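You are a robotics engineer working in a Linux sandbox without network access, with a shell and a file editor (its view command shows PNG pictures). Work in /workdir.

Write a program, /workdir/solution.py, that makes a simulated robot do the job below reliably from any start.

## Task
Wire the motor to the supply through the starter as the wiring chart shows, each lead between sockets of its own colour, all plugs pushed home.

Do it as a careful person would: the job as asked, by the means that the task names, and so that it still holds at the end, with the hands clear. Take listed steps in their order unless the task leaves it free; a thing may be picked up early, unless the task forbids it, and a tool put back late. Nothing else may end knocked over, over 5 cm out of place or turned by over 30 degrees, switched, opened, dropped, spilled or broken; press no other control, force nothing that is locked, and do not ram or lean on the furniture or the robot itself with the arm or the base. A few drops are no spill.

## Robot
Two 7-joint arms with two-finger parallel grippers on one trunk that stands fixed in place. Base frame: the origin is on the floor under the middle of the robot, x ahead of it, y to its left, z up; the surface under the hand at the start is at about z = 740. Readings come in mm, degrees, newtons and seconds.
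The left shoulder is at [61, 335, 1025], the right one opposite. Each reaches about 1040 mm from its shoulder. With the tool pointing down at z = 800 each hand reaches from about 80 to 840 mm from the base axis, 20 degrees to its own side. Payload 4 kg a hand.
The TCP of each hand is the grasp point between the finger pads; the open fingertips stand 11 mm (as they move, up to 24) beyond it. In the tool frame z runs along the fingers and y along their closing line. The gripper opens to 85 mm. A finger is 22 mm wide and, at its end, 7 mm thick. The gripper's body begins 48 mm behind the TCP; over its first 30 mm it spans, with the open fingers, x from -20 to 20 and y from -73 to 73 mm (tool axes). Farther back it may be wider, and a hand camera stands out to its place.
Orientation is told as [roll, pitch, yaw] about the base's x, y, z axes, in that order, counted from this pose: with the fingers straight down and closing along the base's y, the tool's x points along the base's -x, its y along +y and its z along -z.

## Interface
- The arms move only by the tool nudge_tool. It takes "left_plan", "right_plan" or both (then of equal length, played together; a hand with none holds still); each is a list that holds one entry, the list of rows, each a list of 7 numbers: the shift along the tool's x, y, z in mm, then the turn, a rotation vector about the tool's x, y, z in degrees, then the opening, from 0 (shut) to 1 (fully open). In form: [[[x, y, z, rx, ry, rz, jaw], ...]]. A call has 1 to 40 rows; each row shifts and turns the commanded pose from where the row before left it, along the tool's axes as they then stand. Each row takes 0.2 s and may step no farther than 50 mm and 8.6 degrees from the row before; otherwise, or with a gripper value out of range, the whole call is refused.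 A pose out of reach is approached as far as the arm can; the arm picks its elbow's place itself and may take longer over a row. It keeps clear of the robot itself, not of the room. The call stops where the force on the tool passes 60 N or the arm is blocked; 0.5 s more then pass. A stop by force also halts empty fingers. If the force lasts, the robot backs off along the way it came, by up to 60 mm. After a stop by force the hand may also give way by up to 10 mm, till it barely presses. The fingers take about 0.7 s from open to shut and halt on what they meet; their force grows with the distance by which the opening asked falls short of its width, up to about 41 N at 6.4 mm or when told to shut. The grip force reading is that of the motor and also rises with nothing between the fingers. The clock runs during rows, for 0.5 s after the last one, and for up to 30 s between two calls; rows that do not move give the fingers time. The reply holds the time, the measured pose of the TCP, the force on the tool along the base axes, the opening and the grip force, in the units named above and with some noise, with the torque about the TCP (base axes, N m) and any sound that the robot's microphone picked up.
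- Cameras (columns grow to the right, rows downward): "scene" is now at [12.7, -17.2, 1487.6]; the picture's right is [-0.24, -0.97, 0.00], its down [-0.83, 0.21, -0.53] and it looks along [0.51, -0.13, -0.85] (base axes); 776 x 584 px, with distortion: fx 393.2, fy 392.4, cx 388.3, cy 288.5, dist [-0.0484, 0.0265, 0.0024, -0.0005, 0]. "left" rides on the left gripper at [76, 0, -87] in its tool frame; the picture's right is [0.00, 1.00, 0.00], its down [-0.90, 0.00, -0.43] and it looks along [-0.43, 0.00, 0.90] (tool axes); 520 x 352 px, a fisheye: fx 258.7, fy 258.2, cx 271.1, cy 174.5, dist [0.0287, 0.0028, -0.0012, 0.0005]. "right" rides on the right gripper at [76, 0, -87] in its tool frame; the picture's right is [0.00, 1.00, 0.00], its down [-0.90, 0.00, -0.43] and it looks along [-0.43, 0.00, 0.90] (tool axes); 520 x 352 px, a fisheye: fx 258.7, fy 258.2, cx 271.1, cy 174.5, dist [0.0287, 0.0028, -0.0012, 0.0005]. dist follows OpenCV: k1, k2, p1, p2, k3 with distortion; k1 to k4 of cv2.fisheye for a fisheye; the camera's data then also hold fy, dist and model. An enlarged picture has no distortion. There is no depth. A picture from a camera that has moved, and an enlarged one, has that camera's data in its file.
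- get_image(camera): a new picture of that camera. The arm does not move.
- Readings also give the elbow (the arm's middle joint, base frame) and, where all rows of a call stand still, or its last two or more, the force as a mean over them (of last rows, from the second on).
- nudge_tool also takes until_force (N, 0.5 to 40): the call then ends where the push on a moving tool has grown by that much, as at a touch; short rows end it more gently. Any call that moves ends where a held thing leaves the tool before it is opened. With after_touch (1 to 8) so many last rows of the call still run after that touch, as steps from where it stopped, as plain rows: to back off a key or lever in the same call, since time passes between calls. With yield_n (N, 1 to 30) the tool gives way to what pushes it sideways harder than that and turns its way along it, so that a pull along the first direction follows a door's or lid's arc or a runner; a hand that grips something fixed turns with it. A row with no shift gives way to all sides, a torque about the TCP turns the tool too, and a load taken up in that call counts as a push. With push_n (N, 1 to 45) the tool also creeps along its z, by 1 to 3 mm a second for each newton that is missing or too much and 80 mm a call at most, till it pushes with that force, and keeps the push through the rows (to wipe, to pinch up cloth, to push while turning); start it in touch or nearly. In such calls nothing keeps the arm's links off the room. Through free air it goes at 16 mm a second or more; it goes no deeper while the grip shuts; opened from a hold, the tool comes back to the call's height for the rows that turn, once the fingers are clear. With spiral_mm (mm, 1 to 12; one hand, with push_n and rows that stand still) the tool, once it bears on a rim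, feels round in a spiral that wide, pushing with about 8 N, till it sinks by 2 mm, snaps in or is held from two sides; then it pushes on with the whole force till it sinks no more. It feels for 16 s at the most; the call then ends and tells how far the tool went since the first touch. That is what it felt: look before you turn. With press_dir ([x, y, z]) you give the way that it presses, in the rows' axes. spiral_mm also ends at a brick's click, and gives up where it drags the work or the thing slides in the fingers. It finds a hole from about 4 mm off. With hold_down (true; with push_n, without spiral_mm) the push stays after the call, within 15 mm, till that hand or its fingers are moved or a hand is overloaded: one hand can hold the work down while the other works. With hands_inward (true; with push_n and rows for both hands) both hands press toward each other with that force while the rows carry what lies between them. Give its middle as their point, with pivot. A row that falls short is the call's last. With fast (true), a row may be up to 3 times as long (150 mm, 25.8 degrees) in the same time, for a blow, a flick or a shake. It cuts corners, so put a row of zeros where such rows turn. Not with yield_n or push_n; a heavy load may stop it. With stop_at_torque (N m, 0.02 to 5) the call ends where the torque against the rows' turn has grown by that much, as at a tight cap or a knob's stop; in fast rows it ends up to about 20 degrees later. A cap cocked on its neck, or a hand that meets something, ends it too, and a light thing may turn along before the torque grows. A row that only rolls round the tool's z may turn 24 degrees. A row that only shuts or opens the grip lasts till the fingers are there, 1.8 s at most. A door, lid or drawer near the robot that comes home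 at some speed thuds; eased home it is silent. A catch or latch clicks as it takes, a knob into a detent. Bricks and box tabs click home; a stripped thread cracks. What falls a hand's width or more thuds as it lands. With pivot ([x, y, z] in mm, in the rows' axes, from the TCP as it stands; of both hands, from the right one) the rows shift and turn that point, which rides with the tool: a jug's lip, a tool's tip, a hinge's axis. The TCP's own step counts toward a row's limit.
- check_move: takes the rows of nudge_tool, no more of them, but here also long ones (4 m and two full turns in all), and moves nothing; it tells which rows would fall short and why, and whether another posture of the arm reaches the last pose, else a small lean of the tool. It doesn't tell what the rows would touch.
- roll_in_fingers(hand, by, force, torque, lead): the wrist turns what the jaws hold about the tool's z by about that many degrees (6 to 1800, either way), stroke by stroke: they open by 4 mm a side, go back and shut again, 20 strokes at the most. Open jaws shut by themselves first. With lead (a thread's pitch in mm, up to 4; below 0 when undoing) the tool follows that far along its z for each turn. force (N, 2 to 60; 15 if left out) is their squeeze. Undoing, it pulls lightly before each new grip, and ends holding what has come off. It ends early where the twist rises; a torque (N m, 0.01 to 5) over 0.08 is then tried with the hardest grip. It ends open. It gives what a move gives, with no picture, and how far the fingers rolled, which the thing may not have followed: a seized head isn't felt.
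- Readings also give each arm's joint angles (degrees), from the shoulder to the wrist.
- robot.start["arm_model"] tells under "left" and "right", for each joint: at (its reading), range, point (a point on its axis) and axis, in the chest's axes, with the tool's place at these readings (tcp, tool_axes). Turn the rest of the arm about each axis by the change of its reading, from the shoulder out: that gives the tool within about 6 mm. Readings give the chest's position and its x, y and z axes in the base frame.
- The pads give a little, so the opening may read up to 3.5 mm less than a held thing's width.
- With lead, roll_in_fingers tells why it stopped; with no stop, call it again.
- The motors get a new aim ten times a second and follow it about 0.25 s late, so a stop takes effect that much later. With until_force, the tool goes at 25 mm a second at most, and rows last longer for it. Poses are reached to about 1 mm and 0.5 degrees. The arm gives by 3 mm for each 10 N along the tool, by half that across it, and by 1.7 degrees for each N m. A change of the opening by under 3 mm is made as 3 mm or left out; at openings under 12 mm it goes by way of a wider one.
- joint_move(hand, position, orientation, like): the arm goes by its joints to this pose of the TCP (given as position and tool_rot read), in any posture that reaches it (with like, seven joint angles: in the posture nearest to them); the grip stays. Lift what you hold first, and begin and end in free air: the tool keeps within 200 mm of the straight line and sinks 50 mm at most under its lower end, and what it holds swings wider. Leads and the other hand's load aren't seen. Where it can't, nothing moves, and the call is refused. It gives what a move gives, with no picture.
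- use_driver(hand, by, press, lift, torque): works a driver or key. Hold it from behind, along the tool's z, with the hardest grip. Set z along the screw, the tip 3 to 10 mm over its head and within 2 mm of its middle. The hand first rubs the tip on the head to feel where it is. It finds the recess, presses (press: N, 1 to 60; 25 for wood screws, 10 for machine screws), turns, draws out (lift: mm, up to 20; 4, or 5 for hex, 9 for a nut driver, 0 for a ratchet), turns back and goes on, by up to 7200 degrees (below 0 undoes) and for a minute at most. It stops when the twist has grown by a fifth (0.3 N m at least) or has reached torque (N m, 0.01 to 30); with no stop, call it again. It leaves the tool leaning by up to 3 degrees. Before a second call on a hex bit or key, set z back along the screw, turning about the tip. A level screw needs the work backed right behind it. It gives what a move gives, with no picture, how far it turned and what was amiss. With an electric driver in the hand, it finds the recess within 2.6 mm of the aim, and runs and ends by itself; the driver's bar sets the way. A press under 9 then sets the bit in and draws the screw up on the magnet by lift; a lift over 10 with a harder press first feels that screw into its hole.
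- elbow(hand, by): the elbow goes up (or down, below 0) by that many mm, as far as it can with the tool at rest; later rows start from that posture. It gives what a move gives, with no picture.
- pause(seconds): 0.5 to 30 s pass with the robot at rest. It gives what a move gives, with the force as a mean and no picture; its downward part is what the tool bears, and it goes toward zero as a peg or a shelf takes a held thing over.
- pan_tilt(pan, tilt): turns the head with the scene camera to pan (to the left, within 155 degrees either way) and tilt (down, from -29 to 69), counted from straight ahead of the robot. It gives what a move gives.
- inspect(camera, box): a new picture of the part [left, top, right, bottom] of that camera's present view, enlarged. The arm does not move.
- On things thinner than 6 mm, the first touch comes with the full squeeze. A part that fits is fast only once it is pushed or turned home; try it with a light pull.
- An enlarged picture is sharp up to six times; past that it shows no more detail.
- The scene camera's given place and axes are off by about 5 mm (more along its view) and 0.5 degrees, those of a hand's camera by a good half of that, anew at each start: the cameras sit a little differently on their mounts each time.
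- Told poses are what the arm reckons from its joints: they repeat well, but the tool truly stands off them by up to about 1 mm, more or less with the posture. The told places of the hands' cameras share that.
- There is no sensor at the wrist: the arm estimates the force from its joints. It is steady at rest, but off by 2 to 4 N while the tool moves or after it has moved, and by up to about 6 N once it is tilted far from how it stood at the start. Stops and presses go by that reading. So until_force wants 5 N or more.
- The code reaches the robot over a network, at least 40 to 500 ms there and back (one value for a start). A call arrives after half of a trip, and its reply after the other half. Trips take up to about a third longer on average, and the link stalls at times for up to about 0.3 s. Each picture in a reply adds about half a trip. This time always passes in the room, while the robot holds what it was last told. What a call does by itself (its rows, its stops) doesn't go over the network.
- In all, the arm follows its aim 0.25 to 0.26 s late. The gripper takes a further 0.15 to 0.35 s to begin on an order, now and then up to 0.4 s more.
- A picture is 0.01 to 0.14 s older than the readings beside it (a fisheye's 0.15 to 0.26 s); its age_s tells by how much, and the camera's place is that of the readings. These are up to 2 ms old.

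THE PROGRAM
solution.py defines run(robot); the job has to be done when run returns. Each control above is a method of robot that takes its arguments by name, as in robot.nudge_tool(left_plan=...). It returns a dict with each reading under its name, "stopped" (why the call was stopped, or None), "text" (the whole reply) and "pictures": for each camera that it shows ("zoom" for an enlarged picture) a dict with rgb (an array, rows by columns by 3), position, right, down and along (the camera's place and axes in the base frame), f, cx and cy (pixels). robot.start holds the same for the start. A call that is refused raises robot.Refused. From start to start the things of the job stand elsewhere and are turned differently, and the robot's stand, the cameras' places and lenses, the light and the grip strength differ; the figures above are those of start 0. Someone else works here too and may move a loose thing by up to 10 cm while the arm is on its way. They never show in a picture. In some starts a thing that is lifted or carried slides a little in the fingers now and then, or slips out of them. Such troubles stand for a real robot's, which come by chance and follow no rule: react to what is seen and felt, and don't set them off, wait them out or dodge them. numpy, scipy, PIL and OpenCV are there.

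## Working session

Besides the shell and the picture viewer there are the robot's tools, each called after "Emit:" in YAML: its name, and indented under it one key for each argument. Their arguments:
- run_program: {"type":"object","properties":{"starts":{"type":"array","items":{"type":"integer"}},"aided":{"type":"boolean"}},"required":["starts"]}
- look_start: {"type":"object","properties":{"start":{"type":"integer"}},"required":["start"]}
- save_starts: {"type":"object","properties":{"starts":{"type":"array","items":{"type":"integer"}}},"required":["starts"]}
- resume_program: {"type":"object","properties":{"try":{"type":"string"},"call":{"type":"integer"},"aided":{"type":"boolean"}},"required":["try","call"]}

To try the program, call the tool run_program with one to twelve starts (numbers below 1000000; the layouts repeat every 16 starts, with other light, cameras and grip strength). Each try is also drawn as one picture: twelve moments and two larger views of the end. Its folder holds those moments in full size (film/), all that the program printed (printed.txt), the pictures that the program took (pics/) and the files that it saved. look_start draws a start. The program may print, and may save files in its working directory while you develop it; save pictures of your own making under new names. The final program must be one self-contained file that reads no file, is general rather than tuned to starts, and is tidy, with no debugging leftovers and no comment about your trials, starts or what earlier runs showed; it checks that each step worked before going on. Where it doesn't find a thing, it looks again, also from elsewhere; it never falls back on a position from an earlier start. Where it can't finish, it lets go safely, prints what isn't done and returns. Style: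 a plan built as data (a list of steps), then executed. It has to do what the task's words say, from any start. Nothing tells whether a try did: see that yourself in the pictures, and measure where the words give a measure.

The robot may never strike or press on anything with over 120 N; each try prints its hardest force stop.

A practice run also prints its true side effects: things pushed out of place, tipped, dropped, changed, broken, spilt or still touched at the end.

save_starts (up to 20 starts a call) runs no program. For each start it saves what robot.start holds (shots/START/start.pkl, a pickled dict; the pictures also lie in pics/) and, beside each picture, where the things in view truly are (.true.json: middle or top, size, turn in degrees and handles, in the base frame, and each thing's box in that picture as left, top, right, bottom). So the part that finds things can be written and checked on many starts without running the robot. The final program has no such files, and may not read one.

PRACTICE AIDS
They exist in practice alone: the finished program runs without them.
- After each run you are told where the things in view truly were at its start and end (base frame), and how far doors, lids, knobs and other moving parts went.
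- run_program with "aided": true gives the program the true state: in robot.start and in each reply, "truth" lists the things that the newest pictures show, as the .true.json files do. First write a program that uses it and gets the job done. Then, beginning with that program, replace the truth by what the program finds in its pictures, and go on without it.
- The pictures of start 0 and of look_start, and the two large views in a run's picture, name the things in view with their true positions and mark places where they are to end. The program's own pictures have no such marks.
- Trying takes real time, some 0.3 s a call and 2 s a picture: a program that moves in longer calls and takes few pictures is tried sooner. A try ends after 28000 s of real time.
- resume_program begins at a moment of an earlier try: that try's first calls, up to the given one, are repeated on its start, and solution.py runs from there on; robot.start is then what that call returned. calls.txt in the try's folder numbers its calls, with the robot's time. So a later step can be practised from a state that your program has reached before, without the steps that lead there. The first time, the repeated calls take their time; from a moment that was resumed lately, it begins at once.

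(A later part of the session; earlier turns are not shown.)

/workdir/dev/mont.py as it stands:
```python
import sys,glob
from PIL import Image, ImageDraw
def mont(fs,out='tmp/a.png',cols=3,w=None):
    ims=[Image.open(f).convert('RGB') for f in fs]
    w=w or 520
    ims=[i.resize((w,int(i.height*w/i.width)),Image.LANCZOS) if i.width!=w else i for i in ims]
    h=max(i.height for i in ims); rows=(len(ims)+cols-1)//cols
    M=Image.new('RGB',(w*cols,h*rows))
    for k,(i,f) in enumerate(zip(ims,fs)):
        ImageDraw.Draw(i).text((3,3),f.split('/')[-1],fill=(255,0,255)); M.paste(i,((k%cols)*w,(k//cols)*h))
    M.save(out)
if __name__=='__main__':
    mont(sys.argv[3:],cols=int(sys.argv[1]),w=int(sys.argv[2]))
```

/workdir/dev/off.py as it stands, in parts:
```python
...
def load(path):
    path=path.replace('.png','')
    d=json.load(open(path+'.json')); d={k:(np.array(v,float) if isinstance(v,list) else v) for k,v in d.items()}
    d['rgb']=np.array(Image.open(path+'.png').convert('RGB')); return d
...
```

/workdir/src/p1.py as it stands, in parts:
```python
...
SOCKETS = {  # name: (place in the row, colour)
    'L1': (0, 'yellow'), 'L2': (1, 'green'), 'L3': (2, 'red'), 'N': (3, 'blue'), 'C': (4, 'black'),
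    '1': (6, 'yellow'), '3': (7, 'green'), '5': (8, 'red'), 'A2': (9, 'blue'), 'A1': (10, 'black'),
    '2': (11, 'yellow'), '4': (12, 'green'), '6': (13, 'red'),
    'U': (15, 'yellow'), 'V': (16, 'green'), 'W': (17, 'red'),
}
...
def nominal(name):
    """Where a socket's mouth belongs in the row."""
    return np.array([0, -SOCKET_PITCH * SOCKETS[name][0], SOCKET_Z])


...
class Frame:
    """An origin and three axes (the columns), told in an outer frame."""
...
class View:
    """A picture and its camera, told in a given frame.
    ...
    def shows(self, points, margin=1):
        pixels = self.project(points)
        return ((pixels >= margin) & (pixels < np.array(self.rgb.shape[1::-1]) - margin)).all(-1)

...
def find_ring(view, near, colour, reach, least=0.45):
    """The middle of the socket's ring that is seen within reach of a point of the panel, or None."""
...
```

```bash
cd /workdir && sed -n '/CALIBRATED/,$p' runs/017_start0/log.txt | cut -c1-230 | grep -v '^saved' | head -110; cut -c1-250 runs/017_start7/log.txt
```

```text
CALIBRATED
survey {} 16 red -95 -493 12 1.00; red -106 -448 12 1.00; red -65 -371 19 1.00; red -81 -328 19 1.00; yel -52 -283 12 1.00; yel -44 -624 -10 1.00; yel -36 -578 -9 1.00; yel -62 -238 12 1.00; gre -131 -163 -14 0.99; gre 30 103 36 0
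CONNECT ('2', 'U') ['2', 'U']
  check right 13 every row is in reach
chosen 6.23 [array([ -20., -792.,    0.]), -25.864309142721325, np.float64(-1.0)]
pick right red [ -95.8 -493.2    7. ] 12.53 -11.0 0.0 15 0.25
  t65.8 r go 9 [-109.6 -497.4  115.1] [12.5 15.   0. ] e [ 1.7 -0.7  0. ] F [-0.7 -0.4 -0.5] w 25.2 0.0 j [-54  42 -71 125  67  42 133]
  seen [0.8 0.6 0. ] 0.04 1.0
  t69.4 r go 3 [-110.7 -496.7   42. ] [12.6 15.   0. ] e [-0.2 -0.6 -1.1] F [-1.9 -1.4 -1.3] w 25.2 0.2 j [-45  49 -58 129  88  35 115]
  t70.9 r go 4 [-110.9 -496.9   25.9] [12.6 15.   0. ] e [-0.4 -0.8  0.8] F [-3.  -1.7  1.2] w 25.2 0.1 j [-44  51 -56 130  94  35 110]
  t72.3 r grip [-111.1 -496.5   26.4] [12.6 15.   0. ] e [-0.6 -0.4  1.3] F [-2.4  0.   2.1] w 13.6 40.5 j [-44  51 -56 130  93  35 110]
  t73.8 r go 3 [-111.4 -496.7   75.3] [12.6 15.   0. ] e [-0.9 -0.6  0.2] F [-1.5 -1.  -1. ] w 13.6 41.1 j [-48  44 -62 128  77  36 124]
  t77.3 r go 14 [ -96.1 -493.3  449.9] [-1.1 35.   0. ] e [-1.1  0.1 -0.1] F [-2.6 -0.9 -1.9] w 13.6 41.0 j [ -93   27 -126   99   42   69  143]
  t80.8 r go 13 [  34.8 -824.4  450.3] [-32.1  35.    0. ] e [-1.3  0.2  0.3] F [-0.4  0.6 -1.2] w 13.6 40.7 j [-68  38 -80  63  57  74 150]
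  t84.0 r go 12 [  35.1 -824.7  395.7] [-32.1  35.    0. ] e [-1.  -0.1  0.7] F [-0.1 -0.3 -0.6] w 13.6 40.5 j [-71  40 -79  73  59  67 144]
  t88.3 r go 18 [ -52.1 -821.1   64.7] [-25.9  15.    0. ] e [-0.4  0.  -0.4] F [-1.3 -0.4 -0.7] w 13.6 40.7 j [-73  61 -64  96  72  53 140]
  t90.8 r go 8 stopped in row 8 (right hand): the force on the tool changed by as much as was asked; the commanded pose now lies on the row's line, as far along as the tool got [ -51.7 -820.6   39.7] [-25.9  15.    0. ] e [0. 0. 0
  t92.2 r grip [ -52.4 -821.3   39.3] [-25.9  15.    0. ] e [-0.7 -0.7 -0.4] F [-0.4 -0.9 -1.3] w 24.4 0.0 j [-72  63 -61  96  74  50 138]
  t93.7 r go 4 [ -63.5 -816.6   82.4] [-25.9  15.    0. ] e [-0.7 -0.5 -0.4] F [-1.9 -1.9 -1.8] w 24.4 0.1 j [-74  58 -65  97  69  53 140]
  t96.2 r rest [ -85.2 -630.8  379.9] [-20.  20.   0.] e [0. 0. 0.] F [-1.2 -2.7 -0.8] w 24.4 0.0 j [-82  28 -96  91  40  75 145]
survey {} 16 red -49 -835 -22 1.00; red -47 -811 -43 1.00; red -65 -371 19 1.00; red -81 -328 19 1.00; yel -52 -283 12 1.00; yel -44 -624 -10 1.00; yel -36 -578 -9 1.00; yel -62 -238 12 1.00; gre -131 -163 -14 0.99; gre 30 103 36 
CONNECT ('2', 'U') ['2', 'U']
  check right 14 every row is in reach
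chosen 11.6 [array([-70.,  88.,   0.]), 21.172509524916315, np.float64(1.0)]
pick right red [ -65.7 -371.4    7. ] 19.06 -11.0 0.0 15 0.25
  t102.5 r go 10 [ -79.9 -376.6  117.3] [19.1 15.   0. ] e [ 0.8 -0.1  2.2] F [-1.6 -1.5 -1.2] w 24.4 0.1 j [-31  43 -67 118  65  44 126]
  seen [0.7 0.6 0. ] 0.26 1.0
  t106.0 r go 3 [ -80.2 -375.8   42.9] [19.3 15.   0. ] e [-0.2  0.2 -0.2] F [-1.1 -1.2 -0.7] w 24.4 0.0 j [-24  49 -54 122  82  37 111]
  t107.6 r go 4 [ -80.5 -375.6   26. ] [19.3 15.   0. ] e [-0.5  0.4  0.9] F [-1.6 -1.5  1.7] w 24.0 0.1 j [-22  51 -52 122  88  36 107]
  t109.1 r grip [ -80.5 -374.6   26.4] [19.3 15.   0. ] e [-0.5  1.4  1.3] F [-2.   0.2  2.7] w 13.6 40.6 j [-22  51 -52 122  88  36 107]
  t110.5 r go 3 [ -80.8 -375.7   75. ] [19.3 15.   0. ] e [-0.8  0.3 -0.1] F [-1.6 -1.5 -1.9] w 13.6 40.6 j [-26  45 -58 121  74  38 118]
  t114.1 r go 14 [ -98.  -356.7  450.3] [17.6 35.   0. ] e [-0.9  0.5  0.3] F [-1.6 -1.1 -2.9] w 13.2 40.2 j [ -70   27 -121   97   43   68  144]
  t118.5 r go 18 [-24.8 132.2 448.5] [52.1 45.   0. ] e [-1.1  1.5 -1.5] F [-4.6 -1.1 -3.1] w 13.2 40.9 j [ 31  47 -67  45  61  64 157]
  t121.7 r go 12 [-25.2 131.5 394.4] [52.1 40.   0. ] e [-1.5  0.8 -0.6] F [-3.3 -2.9 -0.6] w 13.2 41.1 j [ 32  50 -65  46  60  65 157]
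  t126.0 r go 18 [-100.5  121.    64.4] [21.2 15.   0. ] e [-1.3  1.4 -0.7] F [-1.4 -1.2 -0.7] w 13.2 40.7 j [ 45  69 -48  50  60  68 116]
  t128.4 r go 8 [-100.3  120.2   26.7] [21.2 15.   0. ] e [-1.1  0.6 -1.4] F [-1.4 -0.9 -0.2] w 13.2 40.5 j [ 44  72 -48  51  63  66 114]
  t129.7 r grip [-100.2  120.3   27. ] [21.2 15.   0. ] e [-1.   0.7 -1.1] F [-1.5 -0.9 -0.2] w 24.0 0.0 j [ 44  72 -48  51  63  66 114]
  t131.1 r go 3 [-111.   116.    70.6] [21.2 15.   0. ] e [ 0.2 -0.1  0.2] F [-0.7 -0.3 -0.7] w 24.0 0.1 j [ 44  68 -49  53  60  68 114]
  t137.6 r rest [ -85.2 -631.6  379.8] [-20.  20.   0.] e [0. 0. 0.] F [-0.2 -0.4 -2.1] w 24.0 0.0 j [-82  28 -95  91  40  75 145]
survey {} 16 red -49 -835 -22 1.00; red -97 75 -22 1.00; red -48 -811 -43 1.00; red -87 124 20 1.00; yel -52 -283 12 1.00; yel -44 -624 -10 1.00; yel -36 -578 -9 1.00; yel -62 -238 12 1.00; gre -131 -163 -14 0.99; gre 30 103 36 0.
CONNECT ('2', 'U') ['2', 'U']
  check right 12 every row is in reach
chosen 3.98 ['U', array([-171.8, -356.3,    0. ])]
pick right yellow [ -52.6 -283.2    7. ] 12.82 -11.0 0.0 15 0.25
  t144.2 r go 12 [ -67.7 -288.   114. ] [12.8 15.   0. ] e [ 0.3 -1.3 -1.1] F [-0.6  0.5 -0.1] w 24.0 0.1 j [-12  44 -60 111  65  48 111]
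  seen [0.4 0.4 0. ] -0.04 1.0
  t147.0 r go 3 [ -67.3 -285.7   43.1] [12.8 15.   0. ] e [0.3 0.6 0. ] F [-1.7 -1.2 -1.2] w 24.0 0.2 j [ -7  50 -51 114  78  41  99]
  t148.5 r go 4 [ -67.4 -285.9   25.9] [12.8 15.   0. ] e [0.2 0.4 0.8] F [-1.  -1.4 -1. ] w 24.0 0.1 j [ -6  52 -49 114  81  39  96]
  t150.8 r grip [ -67.4 -286.    26.2] [12.8 15.   0. ] e [0.2 0.3 1.1] F [-0.8 -2.3  0.7] w 13.6 40.9 j [ -6  52 -49 114  81  39  96]
  t152.3 r go 3 [ -68.2 -286.    75.1] [12.8 15.   0. ] e [-0.6  0.3  0. ] F [-1.5 -1.2 -1.7] w 13.6 40.9 j [ -9  47 -55 113  72  44 104]
  t155.9 r go 14 [-101.3 -261.   450.1] [29.2 35.   0. ] e [-0.5 -0.1  0.1] F [-2.6 -2.3 -1.8] w 13.6 40.6 j [ -49   26 -112   93   44   67  144]
  t159.1 r go 12 [-130.6 -339.9  449.6] [21.3 35.   0. ] e [-0.7  0.1 -0.4] F [-1.9 -2.6 -0.4] w 13.6 41.2 j [ -68   30 -128  100   46   72  138]
  t162.2 r go 12 [-129.6 -339.3  394.4] [21.3 35.   0. ] e [ 0.3  0.7 -0.6] F [-1.8 -3.  -2.2] w 13.6 40.6 j [ -68   31 -125  110   50   64  133]
  t165.5 r go 12 [ -82.  -538.7  113.3] [ 0. 15.  0.] e [-0.7  1.3 -0.9] F [-2.2 -1.8 -0.8] w 13.6 40.8 j [-56  48 -73 120  71  49 123]
  t167.2 r go 4 [ -81.6 -539.    63.1] [ 0. 15.  0.] e [-0.3  1.  -1.1] F [-1.3 -1.  -0.4] w 13.6 41.0 j [-52  52 -66 123  82  45 115]
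  fit [-1.9  0.4  0.6 -1.2  0.1]
  sight U 0.02 [0.  0.8 1.4]
  t170.2 r go 4 [ -43.5 -539.4   64.7] [ 0.  13.8  0. ] e [-0.5  0.3 -0.6] F [-0.2 -0.7 -2. ] w 13.6 41.4 j [-49  55 -66 114  76  48 122]
  t173.4 r go 12 [ -34.6 -539.9   64.8] [ 0.  13.8  0. ] e [-2.6 -0.2 -0.5] F [-6.2 -1.8 -0.7] w 13.6 40.5 j [-48  55 -65 113  76  49 124]
  felt (0, 0) [ 4.4 -0.3 -0.6]
  t176.0 r go 9 [ -22.5 -539.6   64.9] [ 0.  13.8  0. ] e [-8.   0.1 -1.9] F [-15.2  -1.9   1.1] w 13.6 41.1 j [-47  56 -65 109  74  51 126] heard: snap
  pushed [16.2  0.  -1.1]
  t177.3 r go 3 [ -22.7 -539.5   64.7] [ 0.  13.8  0. ] e [ 0.2  0.2 -0.6] F [-1.1 -1.7 -2.5] w 13.6 40.4 j [-47  56 -65 110  75  50 125]
  t178.7 r grip [ -22.6 -539.6   65.8] [ 0.  13.8  0. ] e [0.3 0.1 0.5] F [-2.2 -1.6 -1.2] w 24.0 0.1 j [-47  56 -65 110  75  50 125]
  t180.0 r go 3 [ -33.8 -539.4  109.6] [ 0.  13.8  0. ] e [-0.5  0.3  0.1] F [-0.4 -1.6 -1.6] w 24.0 0.0 j [-50  52 -70 110  69  54 129]
  t181.4 r go 3 [ -18.6 -538.8  129.1] [0. 0. 0.] e [-0.6  1.2 -0.9] F [-0.4 -0.9 -1.1] w 24.0 0.1 j [-43  56 -70  91  55  73 144]
  fit [ 3.5  0.4 -0.   0.1 -0. ]
  gap U [-3.5 -0.4  0. ] 0.02
  t185.5 r rest [ -85.  -631.7  380.2] [-20.  20.   0.] e [0. 0. 0.] F [ 0.9 -0.2 -2.1] w 24.0 0.2 j [-81  28 -95  91  40  75 145]
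survey {'U': 1.0} 16 red -49 -835 -22 1.00; red -97 75 -22 1.00; red -48 -811 -43 1.00; red -87 124 20 1.00; yel -195 -385 82 1.00; yel -44 -624 -10 1.00; yel -36 -578 -9 1.00; yel -90 -567 176 0.70; gre -131 -163 -14 0.99; gre 30
CONNECT ('2', 'U') ['2']
  check right 11 every row is in reach
chosen 18.57 []
pick right yellow [-195.5 -385.4    7. ] 82.33 -11.0 0.0 5 18.57
  t193.0 r go 20 [-196.9 -396.2  113.5] [82.3  5.   0. ] e [ 0.3  1.5 -0.4] F [-1.9 -1.5 -0.1] w 24.0 0.0 j [ -37   76 -106  126   70   89  171]
  seen [0.8 1.6 0. ] -0.24 1.0
  t195.9 r go 3 [-196.9 -395.8   42.3] [82.1  5.   0. ] e [-0.5  0.3  0.4] F [-1.8 -1.4 -0.1] w 24.0 0.0 j [-36  83 -97 130  82  86 168]
  t197.4 r go 4 [-196.3 -396.4   24.7] [82.1  5.   0. ] e [ 0.1 -0.3  0.8] F [-0.2 -1.6  2.8] w 24.0 0.1 j [-36  85 -94 130  85  85 167]
  t198.8 r grip [-196.3 -396.5   25. ] [82.1  5.   0. ] e [ 0.1 -0.4  1.1] F [-0.5 -1.8  3.4] w 13.2 40.8 j [-36  85 -94 130  85  85 167]
  t200.2 r go 3 [-196.1 -396.    73.9] [82.1  5.   0. ] e [0.3 0.1 0. ] F [-1.5 -1.1 -1.8] w 13.2 40.9 j [ -36   80 -101  128   76   87  169]
  t203.5 r go 13 [ -78.1 -395.   112.4] [0. 5. 0.] e [-0.1  1.  -0.6] F [-1.7 -1.7 -2. ] w 13.6 41.0 j [-32  69 -92 108  74  84 104]
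  t205.1 r go 4 [ -78.9 -395.7   62.3] [0. 5. 0.] e [-0.9  0.3 -0.7] F [-0.9 -1.4 -0.1] w 13.2 40.7 j [-31  73 -87 111  80  81 102]
  fit [-0.7  0.1  0.5 -1.8  0.4]
  sight 2 0.02 [0.  0.6 1.7]
  t208.1 r go 4 [ -40.8 -395.7   65.3] [0.  3.2 0. ] e [-0.1  0.   0.7] F [-2.3 -2.1 -1.3] w 13.2 40.7 j [-30  74 -86 102  78  82 109]
  t211.3 r go 12 [ -31.4 -395.9   64. ] [0.  3.2 0. ] e [-1.7 -0.2 -0.6] F [-6.5 -1.5 -0.1] w 13.2 41.1 j [-30  75 -86 100  79  83 110]
  felt (0, 0) [ 5.3 -0.2 -0.6]
  t213.8 r go 9 [ -19.7 -395.8   64.5] [0.  3.2 0. ] e [-7.5 -0.1 -1.6] F [-17.5  -4.2  -1.5] w 13.2 40.7 j [-29  75 -86  96  78  83 113] heard: snap
  pushed [16.8  0.  -0.7]
  t215.0 r go 2 [ -20.  -395.8   64. ] [0.  3.2 0. ] e [-0.  -0.1 -0.6] F [-4.  -2.9 -4.1] w 13.2 40.5 j [-29  75 -86  98  78  83 112]
  t216.3 r grip [ -19.4 -395.7   65. ] [0.  3.2 0. ] e [0.6 0.  0.4] F [-1.3 -2.2 -1.3] w 23.6 0.0 j [-29  75 -86  98  78  83 112]
  t217.9 r go 4 [ -22.1 -396.2  110.2] [0.  3.2 0. ] e [-0.3 -0.3  0.3] F [-1.  -0.4 -0.4] w 23.6 0.1 j [-29  71 -89  96  74  86 113]
  t218.8 r go 1 [ -18.3 -395.8  129.2] [0. 0. 0.] e [-0.3  0.2 -0.8] F [-1.  -1.3 -2.1] w 23.6 0.1 j [-28  70 -90  90  70  90 118]
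  fit [ 4.1  0.2  0.   0.  -0. ]
  gap 2 [-4.1 -0.2 -0. ] 0.02
  t223.6 r rest [ -84.2 -631.3  380.4] [-20.  20.   0.] e [0. 0. 0.] F [-1.6 -1.1 -1.6] w 23.6 0.0 j [-81  28 -95  91  39  75 145]
survey {'2': 1.0, 'U': 1.0} 14 red -49 -835 -22 1.00; red -97 75 -22 1.00; red -48 -811 -43 1.00; red -87 124 20 1.00; yel -44 -624 -10 1.00; yel -36 -578 -9 1.00; gre -131 -163 -14 0.99; gre 30 102 36 0.98; gre 58 66 35 0.97; gre
CONNECT ('2', 'U') []
survey {'2': 1.0, 'U': 1.0} 14 red -49 -835 -22 1.00; red -97 75 -22 1.00; red -48 -811 -43 1.00; red -87 124 20 1.00; yel -44 -624 -10 1.00; yel -36 -578 -9 1.00; gre -131 -163 -14 0.99; gre 30 102 36 0.99; gre 58 66 35 0.97; gre
CONNECT ('4', 'V') ['4', 'V']
  check right 11 every row is in reach
chosen 42.89 [array([  30., -792.,    0.]), -23.87111211215177, np.float64(1.0)]
pick right yellow [ -36.7 -578.9    7. ] -9.91 -17.0 14.0 22 33.0
  t231.0 r go 8 [ -61.4 -576.3  115.2] [ 4.1 22.   0. ] e [-0.4  0.2 -0.3] F [-1.3 -1.1  0.3] w 31.6 0.0 j [-62  45 -68 122  76  37 132]
  seen [-0.5  0.4  0. ] -0.03 1.0
  t233.8 r go 3 [ -61.6 -575.9   43.3] [ 4.1 22.   0. ] e [-0.1  0.2 -0.2] F [-0.7 -2.  -0.4] w 31.6 0.0 j [-56  53 -58 125  98  33 112]
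  t235.3 r go 4 [ -61.8 -576.1   25.7] [ 4.1 22.   0. ] e [-0.3 -0.   0.2] F [-2.7 -1.3  2.6] w 32.0 0.4 j [-55  55 -56 125 103  34 108]
  t236.9 r grip [ -61.6 -577.5   26.5] [ 4.1 22.   0. ] e [-0.1 -1.4  1. ] F [-2.2 -2.2  4. ] w 13.6 40.9 j [-55  55 -56 125 103  34 108]
  t238.2 r go 3 [ -61.8 -576.2   74.5] [ 4.1 22.   0. ] e [-0.3 -0.1 -1. ] F [-0.4 -1.6 -1.3] w 13.6 40.9 j [-58  48 -61 124  87  33 121]
  t241.8 r go 14 [ -97.3 -590.   449.3] [-14.3  35.    0. ] e [-0.9 -0.5 -0.7] F [-0.8 -1.7 -0.8] w 13.6 40.6 j [-102   27 -122   98   43   69  142]
  t5.1 l rest [ 479.9  480.  1119.8] [20. 20.  0.] e [0. 0. 0.] F [ 0.6 -1.2  0.8] w 85.2 0.1 j [-81  28 -95  91  39  75 145]
  t8.1 r rest [ 479.9 -480.4 1119.6] [-20.  20.   0.] e [0. 0. 0.] F [ 1.   2.3 -2.1] w 85.2 0.1 j [-82  28 -96  91  40  75 145]
  t15.9 l go 12 [ -39.4 -106.4  153.7] [ 0. 10.  0.] e [ 1.3  1.6 -1.5] F [2.4 0.6 0.8] w 85.2 0.0 j [  4  58 -59  66  57  75 120]
  t19.1 l go 5 [-43.8 -82.9 151.4] [-30.  15.   0.] e [-0.3 -0.   0.1] F [1.4 0.4 1.1] w 85.2 0.0 j [ -7  58 -67  78  61  65 147]
  t22.6 l go 6 [ -75.6 -120.2  133.9] [ 0. 30.  8.] e [0.4 0.3 0.1] F [ 0.9 -0.1  0.2] w 85.2 0.1 j [ 14  50 -48  91  78  63  89]
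  t26.2 l go 7 [ -41.7 -136.3  151. ] [35. 15.  0.] e [-0.6  0.5 -0.3] F [ 0.8 -0.9  0.4] w 85.2 0.0 j [ 16  58 -49  58  56  80  84]
  t30.0 l go 7 [-49.9 -63.4 141.3] [  0.  15. -25.] e [ 0.3 -0.3 -0. ] F [ 2.1  0.8 -0.2] w 85.2 0.1 j [-22  60 -71  92  60  44 116]
```

```bash
cd /workdir && cat > dev/lg.sh <<'EOF'
#!/bin/bash
# brief log
grep -v '^saved\| rest \| grip \|every row is in reach' $1/log.txt | sed 's/stopped in row \([0-9]*\) ([a-z]* hand): the force on the tool changed by as much as was asked; the commanded pose now lies on the row.s line, as far along as the tool got/TOUCH\1/; s/np.float64//g; s/array//g; s/  */ /g' | cut -c1-${2:-200}
EOF
chmod +x dev/lg.sh; dev/lg.sh runs/017_start0 330 | sed -n '/^CONNECT (.4/,$p' | grep -v 'survey' | awk '/^ t/ && !/reach|TOUCH|heard/ {next} {print}' | head -90; ls runs/017_start7/pics | tail -6
```

```text
CONNECT ('4', 'V') ['4', 'V']
chosen 42.89 [([ 30., -792., 0.]), -23.87111211215177, (1.0)]
pick right yellow [ -36.7 -578.9 7. ] -9.91 -17.0 14.0 22 33.0
 seen [-0.5 0.4 0. ] -0.03 1.0
CONNECT ('4', 'V') ['4', 'V']
chosen 2.35 ['V', ([-157.8, -347.3, 0. ])]
pick right green [-146.5 -204.4 7. ] -19.45 -11.0 0.0 15 0.25
 seen [2.2 0. 0. ] 0.02 1.0
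 fit [ 2.9 0.1 -5.3 -6.2 -0. ]
 sight V 0.05 [0. 0.5 1.1]
 felt (0, 0) [4.1 0.1 0. ]
 pushed [ 6.1 0. -4.7]
 fit [36.6 -0. -0. 0. 0. ]
 gap V [-36.6 0. 0. ] 0.0
CONNECT ('4', 'V') ['4', 'V']
chosen 55.91 ['4', ([-218.5, -580.5, 0. ])]
pick right green [ -37.8 -565.5 7. ] -1.55 -17.0 28.0 15 39.0
 seen [2.4 0.2 0. ] -1.48 0.99
TROUBLE the right hand did not arrive (out of reach)
CONNECT ('4', 'V') ['4', 'V']
chosen 32.54 ['4', ([-218.5, -580.5, 0. ])]
pick right green [ -45. -565.3 7. ] -1.62 -17.0 14.0 15 15.61
 seen [10.2 0.2 0. ] -1.58 0.97
TROUBLE the right hand did not arrive (out of reach)
CONNECT ('4', 'V') ['4', 'V']
chosen 32.1 ['4', ([-218.5, -580.5, 0. ])]
pick right green [ -45.2 -565.3 7. ] -1.57 -17.0 14.0 15 15.19
 seen [10.3 -0.2 0. ] -1.57 0.97
TROUBLE the right hand did not arrive (out of reach)
CONNECT ('4', 'V') ['4', 'V']
chosen 32.5 ['4', ([-218.5, -580.5, 0. ])]
pick right green [ -45.1 -565.3 7. ] -1.65 -17.0 14.0 15 15.58
 seen [10.5 -0. 0. ] -1.46 0.98
TROUBLE the right hand did not arrive (out of reach)
CONNECT ('4', 'V') ['4', 'V']
chosen 32.33 ['4', ([-218.5, -580.5, 0. ])]
pick right green [ -45.2 -565.3 7. ] -1.64 -17.0 14.0 15 15.42
 seen [10.6 -0.1 0. ] -1.49 0.98
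TROUBLE the right hand did not arrive (out of reach)
CONNECT ('4', 'V') ['4', 'V']
chosen 32.59 ['4', ([-218.5, -580.5, 0. ])]
pick right green [ -45.3 -565.3 7. ] -1.59 -17.0 14.0 15 15.67
 seen [10.6 -0. 0. ] -1.42 0.98
TROUBLE the right hand did not arrive (out of reach)
CONNECT ('4', 'V') ['4', 'V']
chosen 32.22 ['4', ([-218.5, -580.5, 0. ])]
pick right green [ -45.1 -565.3 7. ] -1.65 -17.0 14.0 15 15.32
 seen [10.2 0.2 0. ] -1.57 0.98
 fit [ 3.2 0. -3.1 -3.2 -0.2]
 sight 4 0.06 [0. 0.5 1.3]
 t426.8 r go 12 TOUCH12 [ -45.9 -431.1 69.9] [ 0. 11.8 0. ] e [0. 0. 0.] F [-1.5 -1.2 -1.1] w 13.6 40.9 j [-27 46 -53 113 65 42 116] stopped in row 12 (right hand): the force on the tool changed by as much as was asked; the commanded pose now lies on the row's line, as far along as the tool got
 felt (0, 0) [ 3.2 0.5 -0.1]
 pushed [ 6.3 0. -6.7]
 fit [-34.3 0.9 -0.1 5.1 -8.7]
 gap 4 [34.3 -0.9 0.1] 0.26
TROUBLE no plug is seen in socket 4
CONNECT ('4', 'V') ['4', 'V']
chosen 13.97 ['V', ([-170.3, -314.6, 0. ])]
pick right green [-201. -582.9 7. ] -85.63 -11.0 0.0 5 8.61
 seen [ 0.7 -0.7 0. ] -0.1 1.0
 fit [ 2. 0.1 -6. -7. 0. ]
 sight V 0.04 [0. 0.6 1.2]
 t482.3 r go 12 TOUCH12 [ -33.4 -575.5 71.7] [ 0. -2. 0.] e [0. 0. 0.] F [-1.3 -0.5 -0.7] w 13.2 40.5 j [-41 53 -53 94 47 61 153] stopped in row 12 (right hand): the force on the tool changed by as much as was asked; the commanded pose now lies on the row's line, as far along as the tool got
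 felt (0, 0) [ 3.4 -0. -0.8]
 pushed [ 5.4 -0.2 -3.8]
 fit [-33.4 1.7 0.1 0.8 -9.1]
 gap V [33.4 -1.7 -0.1] 0.27
TROUBLE no plug is seen in socket V
CONNECT ('4', 'V') ['4', 'V']
TROUBLE no lead lies so that it can be moved
CONNECT ('4', 'V') ['4', 'V']
TROUBLE no lead lies so that it can be moved
CONNECT ('4', 'V') ['4', 'V']
TROUBLE no lead lies so that it can be moved
CONNECT ('4', 'V') ['4', 'V']
TROUBLE no lead lies so that it can be moved
019_left.json
019_left.png
022_left.json
022_left.png
026_left.json
026_left.png
```

```bash
cd /workdir && ls runs/017_start0/*.jpg | tr '\n' ' '; python3 dev/mont.py 3 520 $(ls runs/017_start7/pics/*left*.png | tail -5) $(ls runs/017_start7/pics/*.png | grep -v left | tail -2|head -1)
```

```text
runs/017_start0/001_map.jpg runs/017_start0/002_map.jpg runs/017_start0/003_map.jpg runs/017_start0/004_held.jpg runs/017_start0/005_held.jpg runs/017_start0/006_map.jpg runs/017_start0/007_held.jpg runs/017_start0/008_held.jpg runs/017_start0/009_map.jpg runs/017_start0/010_map.jpg runs/017_start0/011_map.jpg runs/017_start0/012_held.jpg runs/017_start0/013_held.jpg runs/017_start0/014_map.jpg runs/017_start0/015_map.jpg runs/017_start0/016_map.jpg runs/017_start0/017_map.jpg runs/017_start0/018_map.jpg runs/017_start0/019_map.jpg runs/017_start0/020_map.jpg runs/017_start0/021_held.jpg runs/017_start0/022_held.jpg runs/017_start0/023_map.jpg runs/017_start0/024_held.jpg runs/017_start0/025_held.jpg runs/017_start0/026_map.jpg runs/017_start0/027_map.jpg runs/017_start0/028_map.jpg runs/017_start0/029_map.jpg 
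```

View /workdir/tmp/a.png

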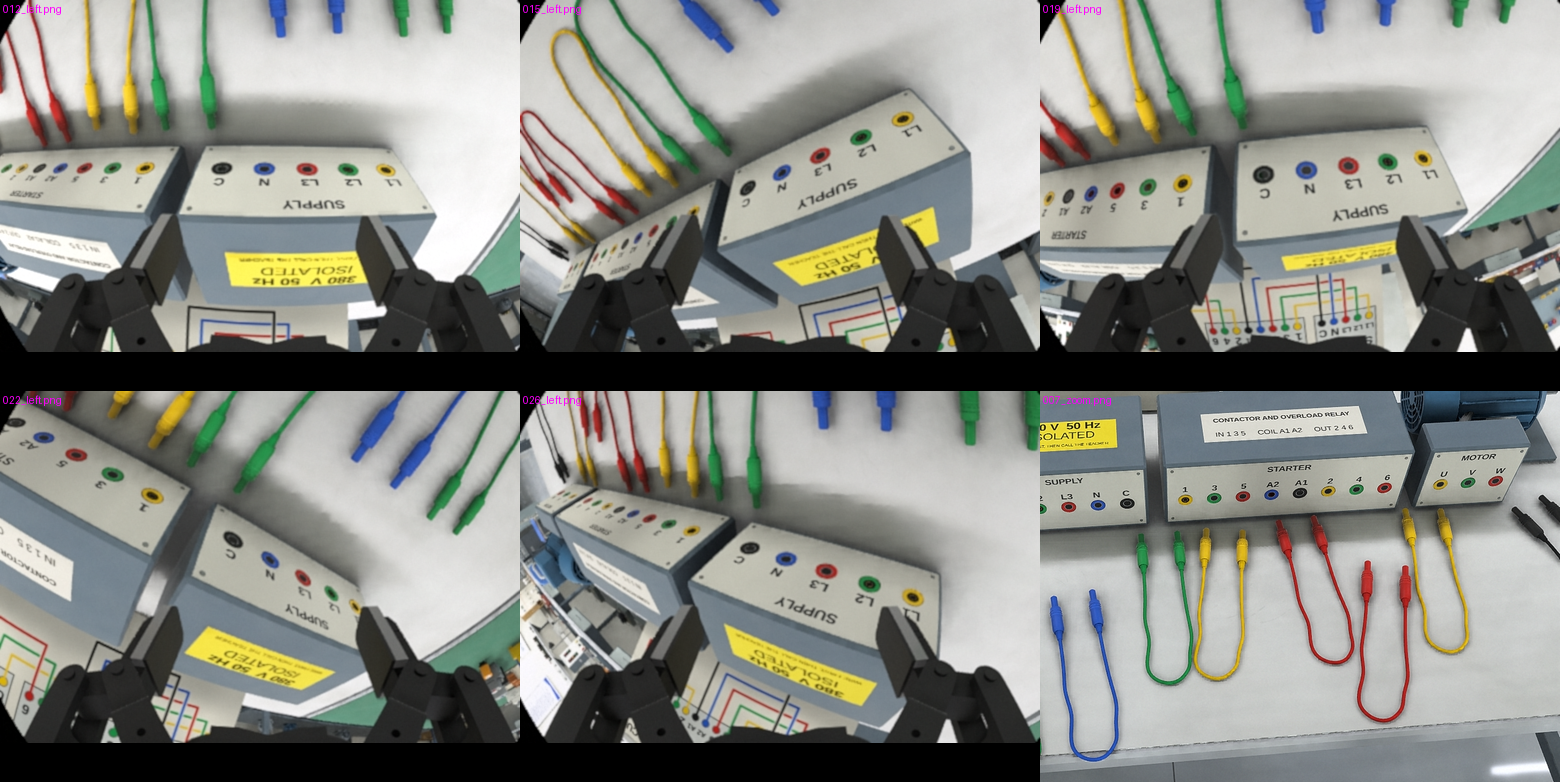

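```bash
cd /workdir && python3 dev/mont.py 4 390 runs/017_start0/{004,005,012,013,021,022,024,025}_held.jpg && cp tmp/a.png tmp/b.png; cat > tmp/t7.py <<'EOF'
exec(open('dev/off.py').read())
B=pickle.load(open('tmp/benches2.pkl','rb'))
bench=Frame(*B[7][:2])
for f in sorted(glob.glob('runs/017_start7/pics/*left*.png'))[-5:]:
    P=load(f); v=View(P,bench)
    print(f,[ (n,[l for l in (.45,.4,.35,.3,.25,.2,.15) if find_ring(v,nominal(n),SOCKETS[n][1],22,l) is not None][:1]) for n in SOCKETS if np.linalg.norm(nominal(n)-v.position)<330 and v.shows(nominal(n))])
EOF
python3 tmp/t7.py
```

```text
runs/017_start7/pics/012_left.png [('L1', [0.4]), ('L2', [0.4]), ('L3', [0.4]), ('N', [0.4]), ('C', [0.4]), ('1', [0.35]), ('3', [0.4]), ('5', [0.35]), ('A2', [])]
runs/017_start7/pics/015_left.png [('L1', [0.4]), ('L2', [0.4]), ('L3', [0.4]), ('N', [0.4]), ('C', [0.4]), ('1', [0.35]), ('3', [])]
runs/017_start7/pics/019_left.png [('L1', [0.45]), ('L2', [0.45]), ('L3', [0.45]), ('N', [0.45]), ('C', [0.45]), ('1', [0.45]), ('3', [0.45]), ('5', [0.4]), ('A2', [0.45]), ('A1', [0.45])]
runs/017_start7/pics/022_left.png [('L1', [0.35]), ('L2', [0.45]), ('L3', [0.4]), ('N', [0.4]), ('C', [0.4]), ('1', [0.4]), ('3', [0.4]), ('5', [0.4]), ('A2', [0.4]), ('A1', [0.35])]
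runs/017_start7/pics/026_left.png [('L1', [0.45]), ('L2', [0.45]), ('L3', [0.45]), ('N', [0.45]), ('C', [0.45]), ('1', [0.35]), ('3', [0.4])]
```

View /workdir/tmp/b.png

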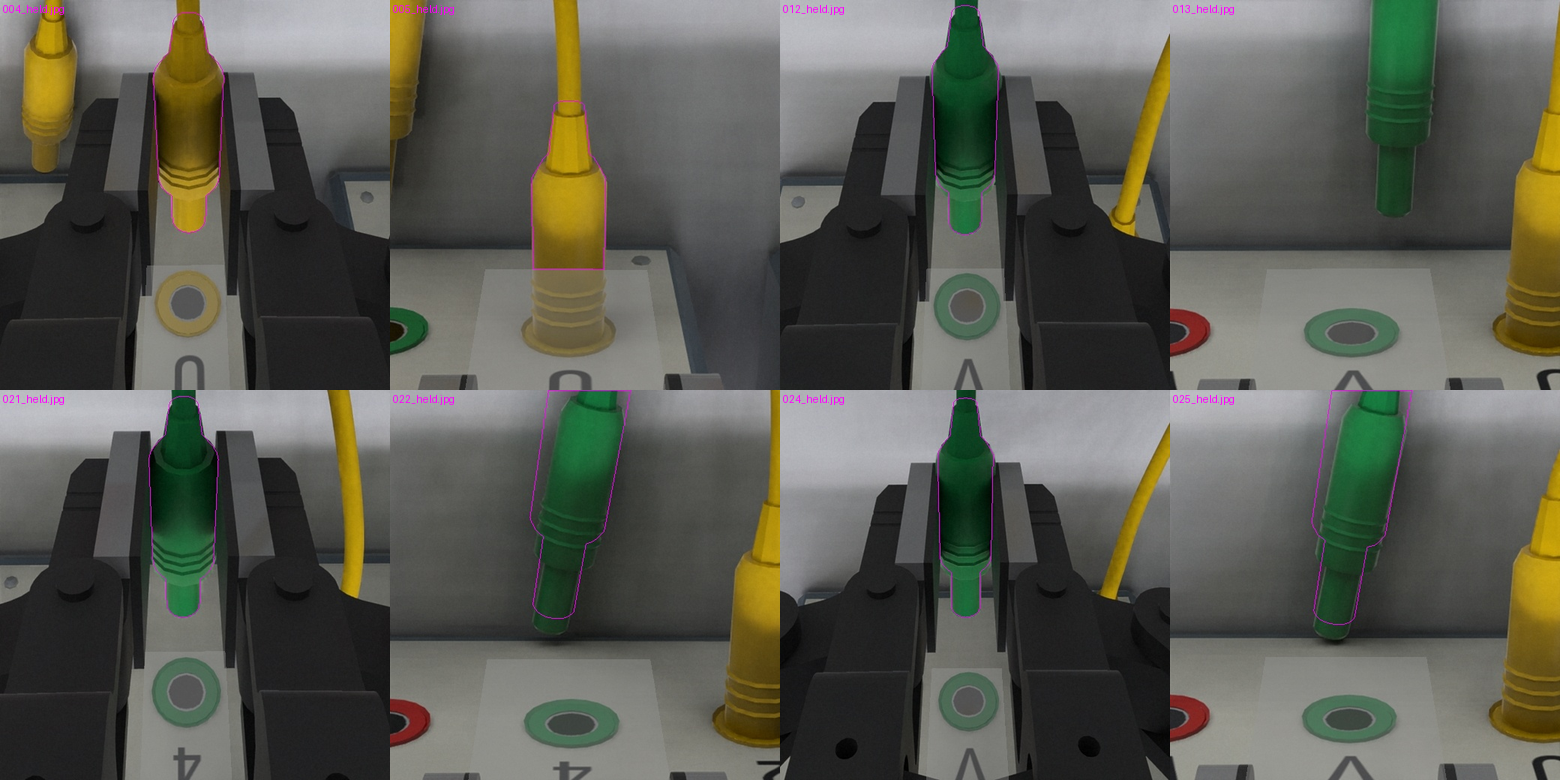

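```bash
cd /workdir && dev/lg.sh runs/017_start0 330 | grep -B3 -m1 'did not arrive'; dev/lg.sh runs/017_start2 420 | grep -B2 -m1 'did not arrive'; for s in 13 2; do dev/lg.sh runs/017_start$s 150 | grep -A0 'pick\|fit\|sight\|felt\|pushed\|gap\|heard\|check'; done | head -90;  python3 dev/mont.py 2 780 runs/017_start0/{011,016}_map.jpg $(ls runs/017_start13/*map.jpg | tail -4) $(ls runs/017_start2/*map.jpg | sed -n '7p;$p')
```

```text
 t315.5 r go 11 [ -60.5 -566. 114.7] [26.5 15. 0. ] e [-1.4 1.2 -0.4] F [-0.8 -1.8 -1.3] w 38.0 0.1 j [-63 57 -79 112 65 55 165]
 seen [2.4 0.2 0. ] -1.48 0.99
 t318.3 r go 3 [ -56.8 -560.7 50.9] [25. 15. 0.] e [-0. 5.8 7.8] F [-6.5 5.5 15.1] w 40.8 6.8 j [-59 61 -70 115 76 47 156]
TROUBLE the right hand did not arrive (out of reach)
 seen [2.7 0.4 0. ] -0.65 0.96
 t287.2 r go 3 [ -54.2 -563.9 51.8] [27.8 15. 0. ] e [0.7 4.5 8.8] F [-5.3 3.7 17.4] w 41.3 4.9 j [-42 61 -66 108 74 47 150]
TROUBLE the right hand did not arrive (out of reach)
pick right red [ -68.8 -463.8 7. ] -13.31 -11.0 0.0 15 0.25
--
pick right yellow [ -59.1 -533.3 7. ] -24.23 -11.0 0.0 15 0.25
--
 fit [-2.9 0.2 1. -0.5 0.2]
 sight U 0.02 [0. 0.6 1. ]
--
 felt (0, 0) [ 4.3 -0.1 -0.2]
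 t135.3 r go 9 [ -22.4 -539.6 64.5] [ 0. 14.5 0. ] e [-8.6 0.1 -1.4] F [-16.7 -2.1 2.2] w 13.6 27.2 j [-16 63 -55 77 63 58 132] heard: snap
 pushed [15.4 0.1 -0.8]
--
 fit [ 3.1 0.2 0. -0.5 0. ]
 gap U [-3.1 -0.2 -0. ] 0.02
--
pick right yellow [-181.3 -421.7 7. ] 115.07 -11.0 0.0 15 9.71
--
 fit [-3. 0.2 0.5 -0.7 -0.4]
 sight 2 0.03 [ 0. -0.4 -0.2]
--
 felt (0, 0) [-1.1 0.6 0.5]
--
 fit [-0.3 -0. 0.4 -0.4 0.1]
 sight 2 0.03 [ 0. -0.4 -0.4]
--
 felt (0, 0) [4.6 0.9 1.4]
 t186.6 r go 9 [ -22.6 -395.6 65.6] [ 0. 13.9 0. ] e [-8.4 0.9 0.3] F [-18.3 -3.1 2.4] w 13.1 27.7 j [ 1 66 -54 66 64 64 123] heard: snap
 pushed [15.9 0.8 1.3]
--
 fit [ 4. 0.2 0. 0. -0.1]
 gap 2 [-4. -0.2 -0. ] 0.02
--
pick right black [-160.1 -605.8 7. ] -17.58 -11.0 0.0 15 0.25
--
pick right green [-144.8 -201. 7. ] 21.37 -11.0 0.0 15 0.25
--
 fit [ 1.7 0.2 -2.9 -3.5 0.3]
 sight 4 0.06 [0. 0.3 1. ]
--
 felt (0, 0) [ 2.5 -1. 0. ]
--
 fit [ 2.9 0. -2.3 -0.5 0. ]
 sight 4 0.06 [0. 0.3 0.9]
--
 felt (0, 0) [ 2.7 0.2 -0.6]
--
 pushed [16.8 0.1 -4.6]
--
 fit [-1.2 -0.2 0. -1.1 0.1]
 gap 4 [ 1.2 0.2 -0. ] 0.06
--
pick right green [-187.4 -604. 7. ] -91.19 -11.0 0.0 15 6.32
--
 fit [ 2.8 0.1 -2.9 -4.1 -0.1]
 sight V 0.07 [ 0. 0.1 -0.9]
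--
 felt (0, 0) [ 6.7 0.2 -0.2]
--
 pushed [15.3 0.5 -1.5]
--
 fit [-0.3 0.2 -0. -1.1 0.1]
 gap V [ 0.3 -0.2 0. ] 0.07
pick right red [-101. -490.3 7. ] -1.99 -11.0 0.0 15 0.25
--
pick left red [ -82.4 -395.5 7. ] 7.0 -11.0 0.0 15 0.25
--
pick right yellow [ -32. -557.3 7. ] 5.12 -11.0 0.0 15 0.25
--
 fit [-1.7 0.4 0.3 -2. 0. ]
 sight U 0.02 [0. 1.1 1.6]
--
 felt (0, 0) [ 5.4 -0.1 -0.3]
 t153.1 r go 9 [ -22.4 -539.4 65.9] [ 0. 13. 0.] e [-7.9 -0. -1.6] F [-16.6 -0.4 1.8] w 13.3 29.2 j [-24 51 -50 99 60 46 126] heard: snap
 pushed [16.3 -0.2 -0.8]
--
 fit [ 4.3 0.2 0. 0.1 -0.1]
 gap U [-4.3 -0.2 -0. ] 0.02
--
pick left yellow [-185.3 -407.8 7. ] 103.01 -11.0 0.0 15 12.65
--
 fit [-2.5 0.9 0.9 -0.3 0.7]
 sight 2 0.03 [0. 0.6 1.2]
--
 felt (0, 0) [ 4.4 -0.1 -0.2]
 t188.2 l go 9 [ -23.1 -396.9 64.4] [ 0. 14.7 0. ] e [-8.8 -0.2 -1.1] F [-12.6 7.8 0.4] w 13.3 28.9 j [ 31 69 -48 50 59 71 110] heard: snap
 pushed [15.4 -0.2 -0.2]
--
 fit [ 3.7 0.2 -0. -0. 0.3]
 gap 2 [-3.7 -0.2 0. ] 0.03
--
pick right black [-168. -569.1 7. ] 11.35 -11.0 0.0 5 2.25
```

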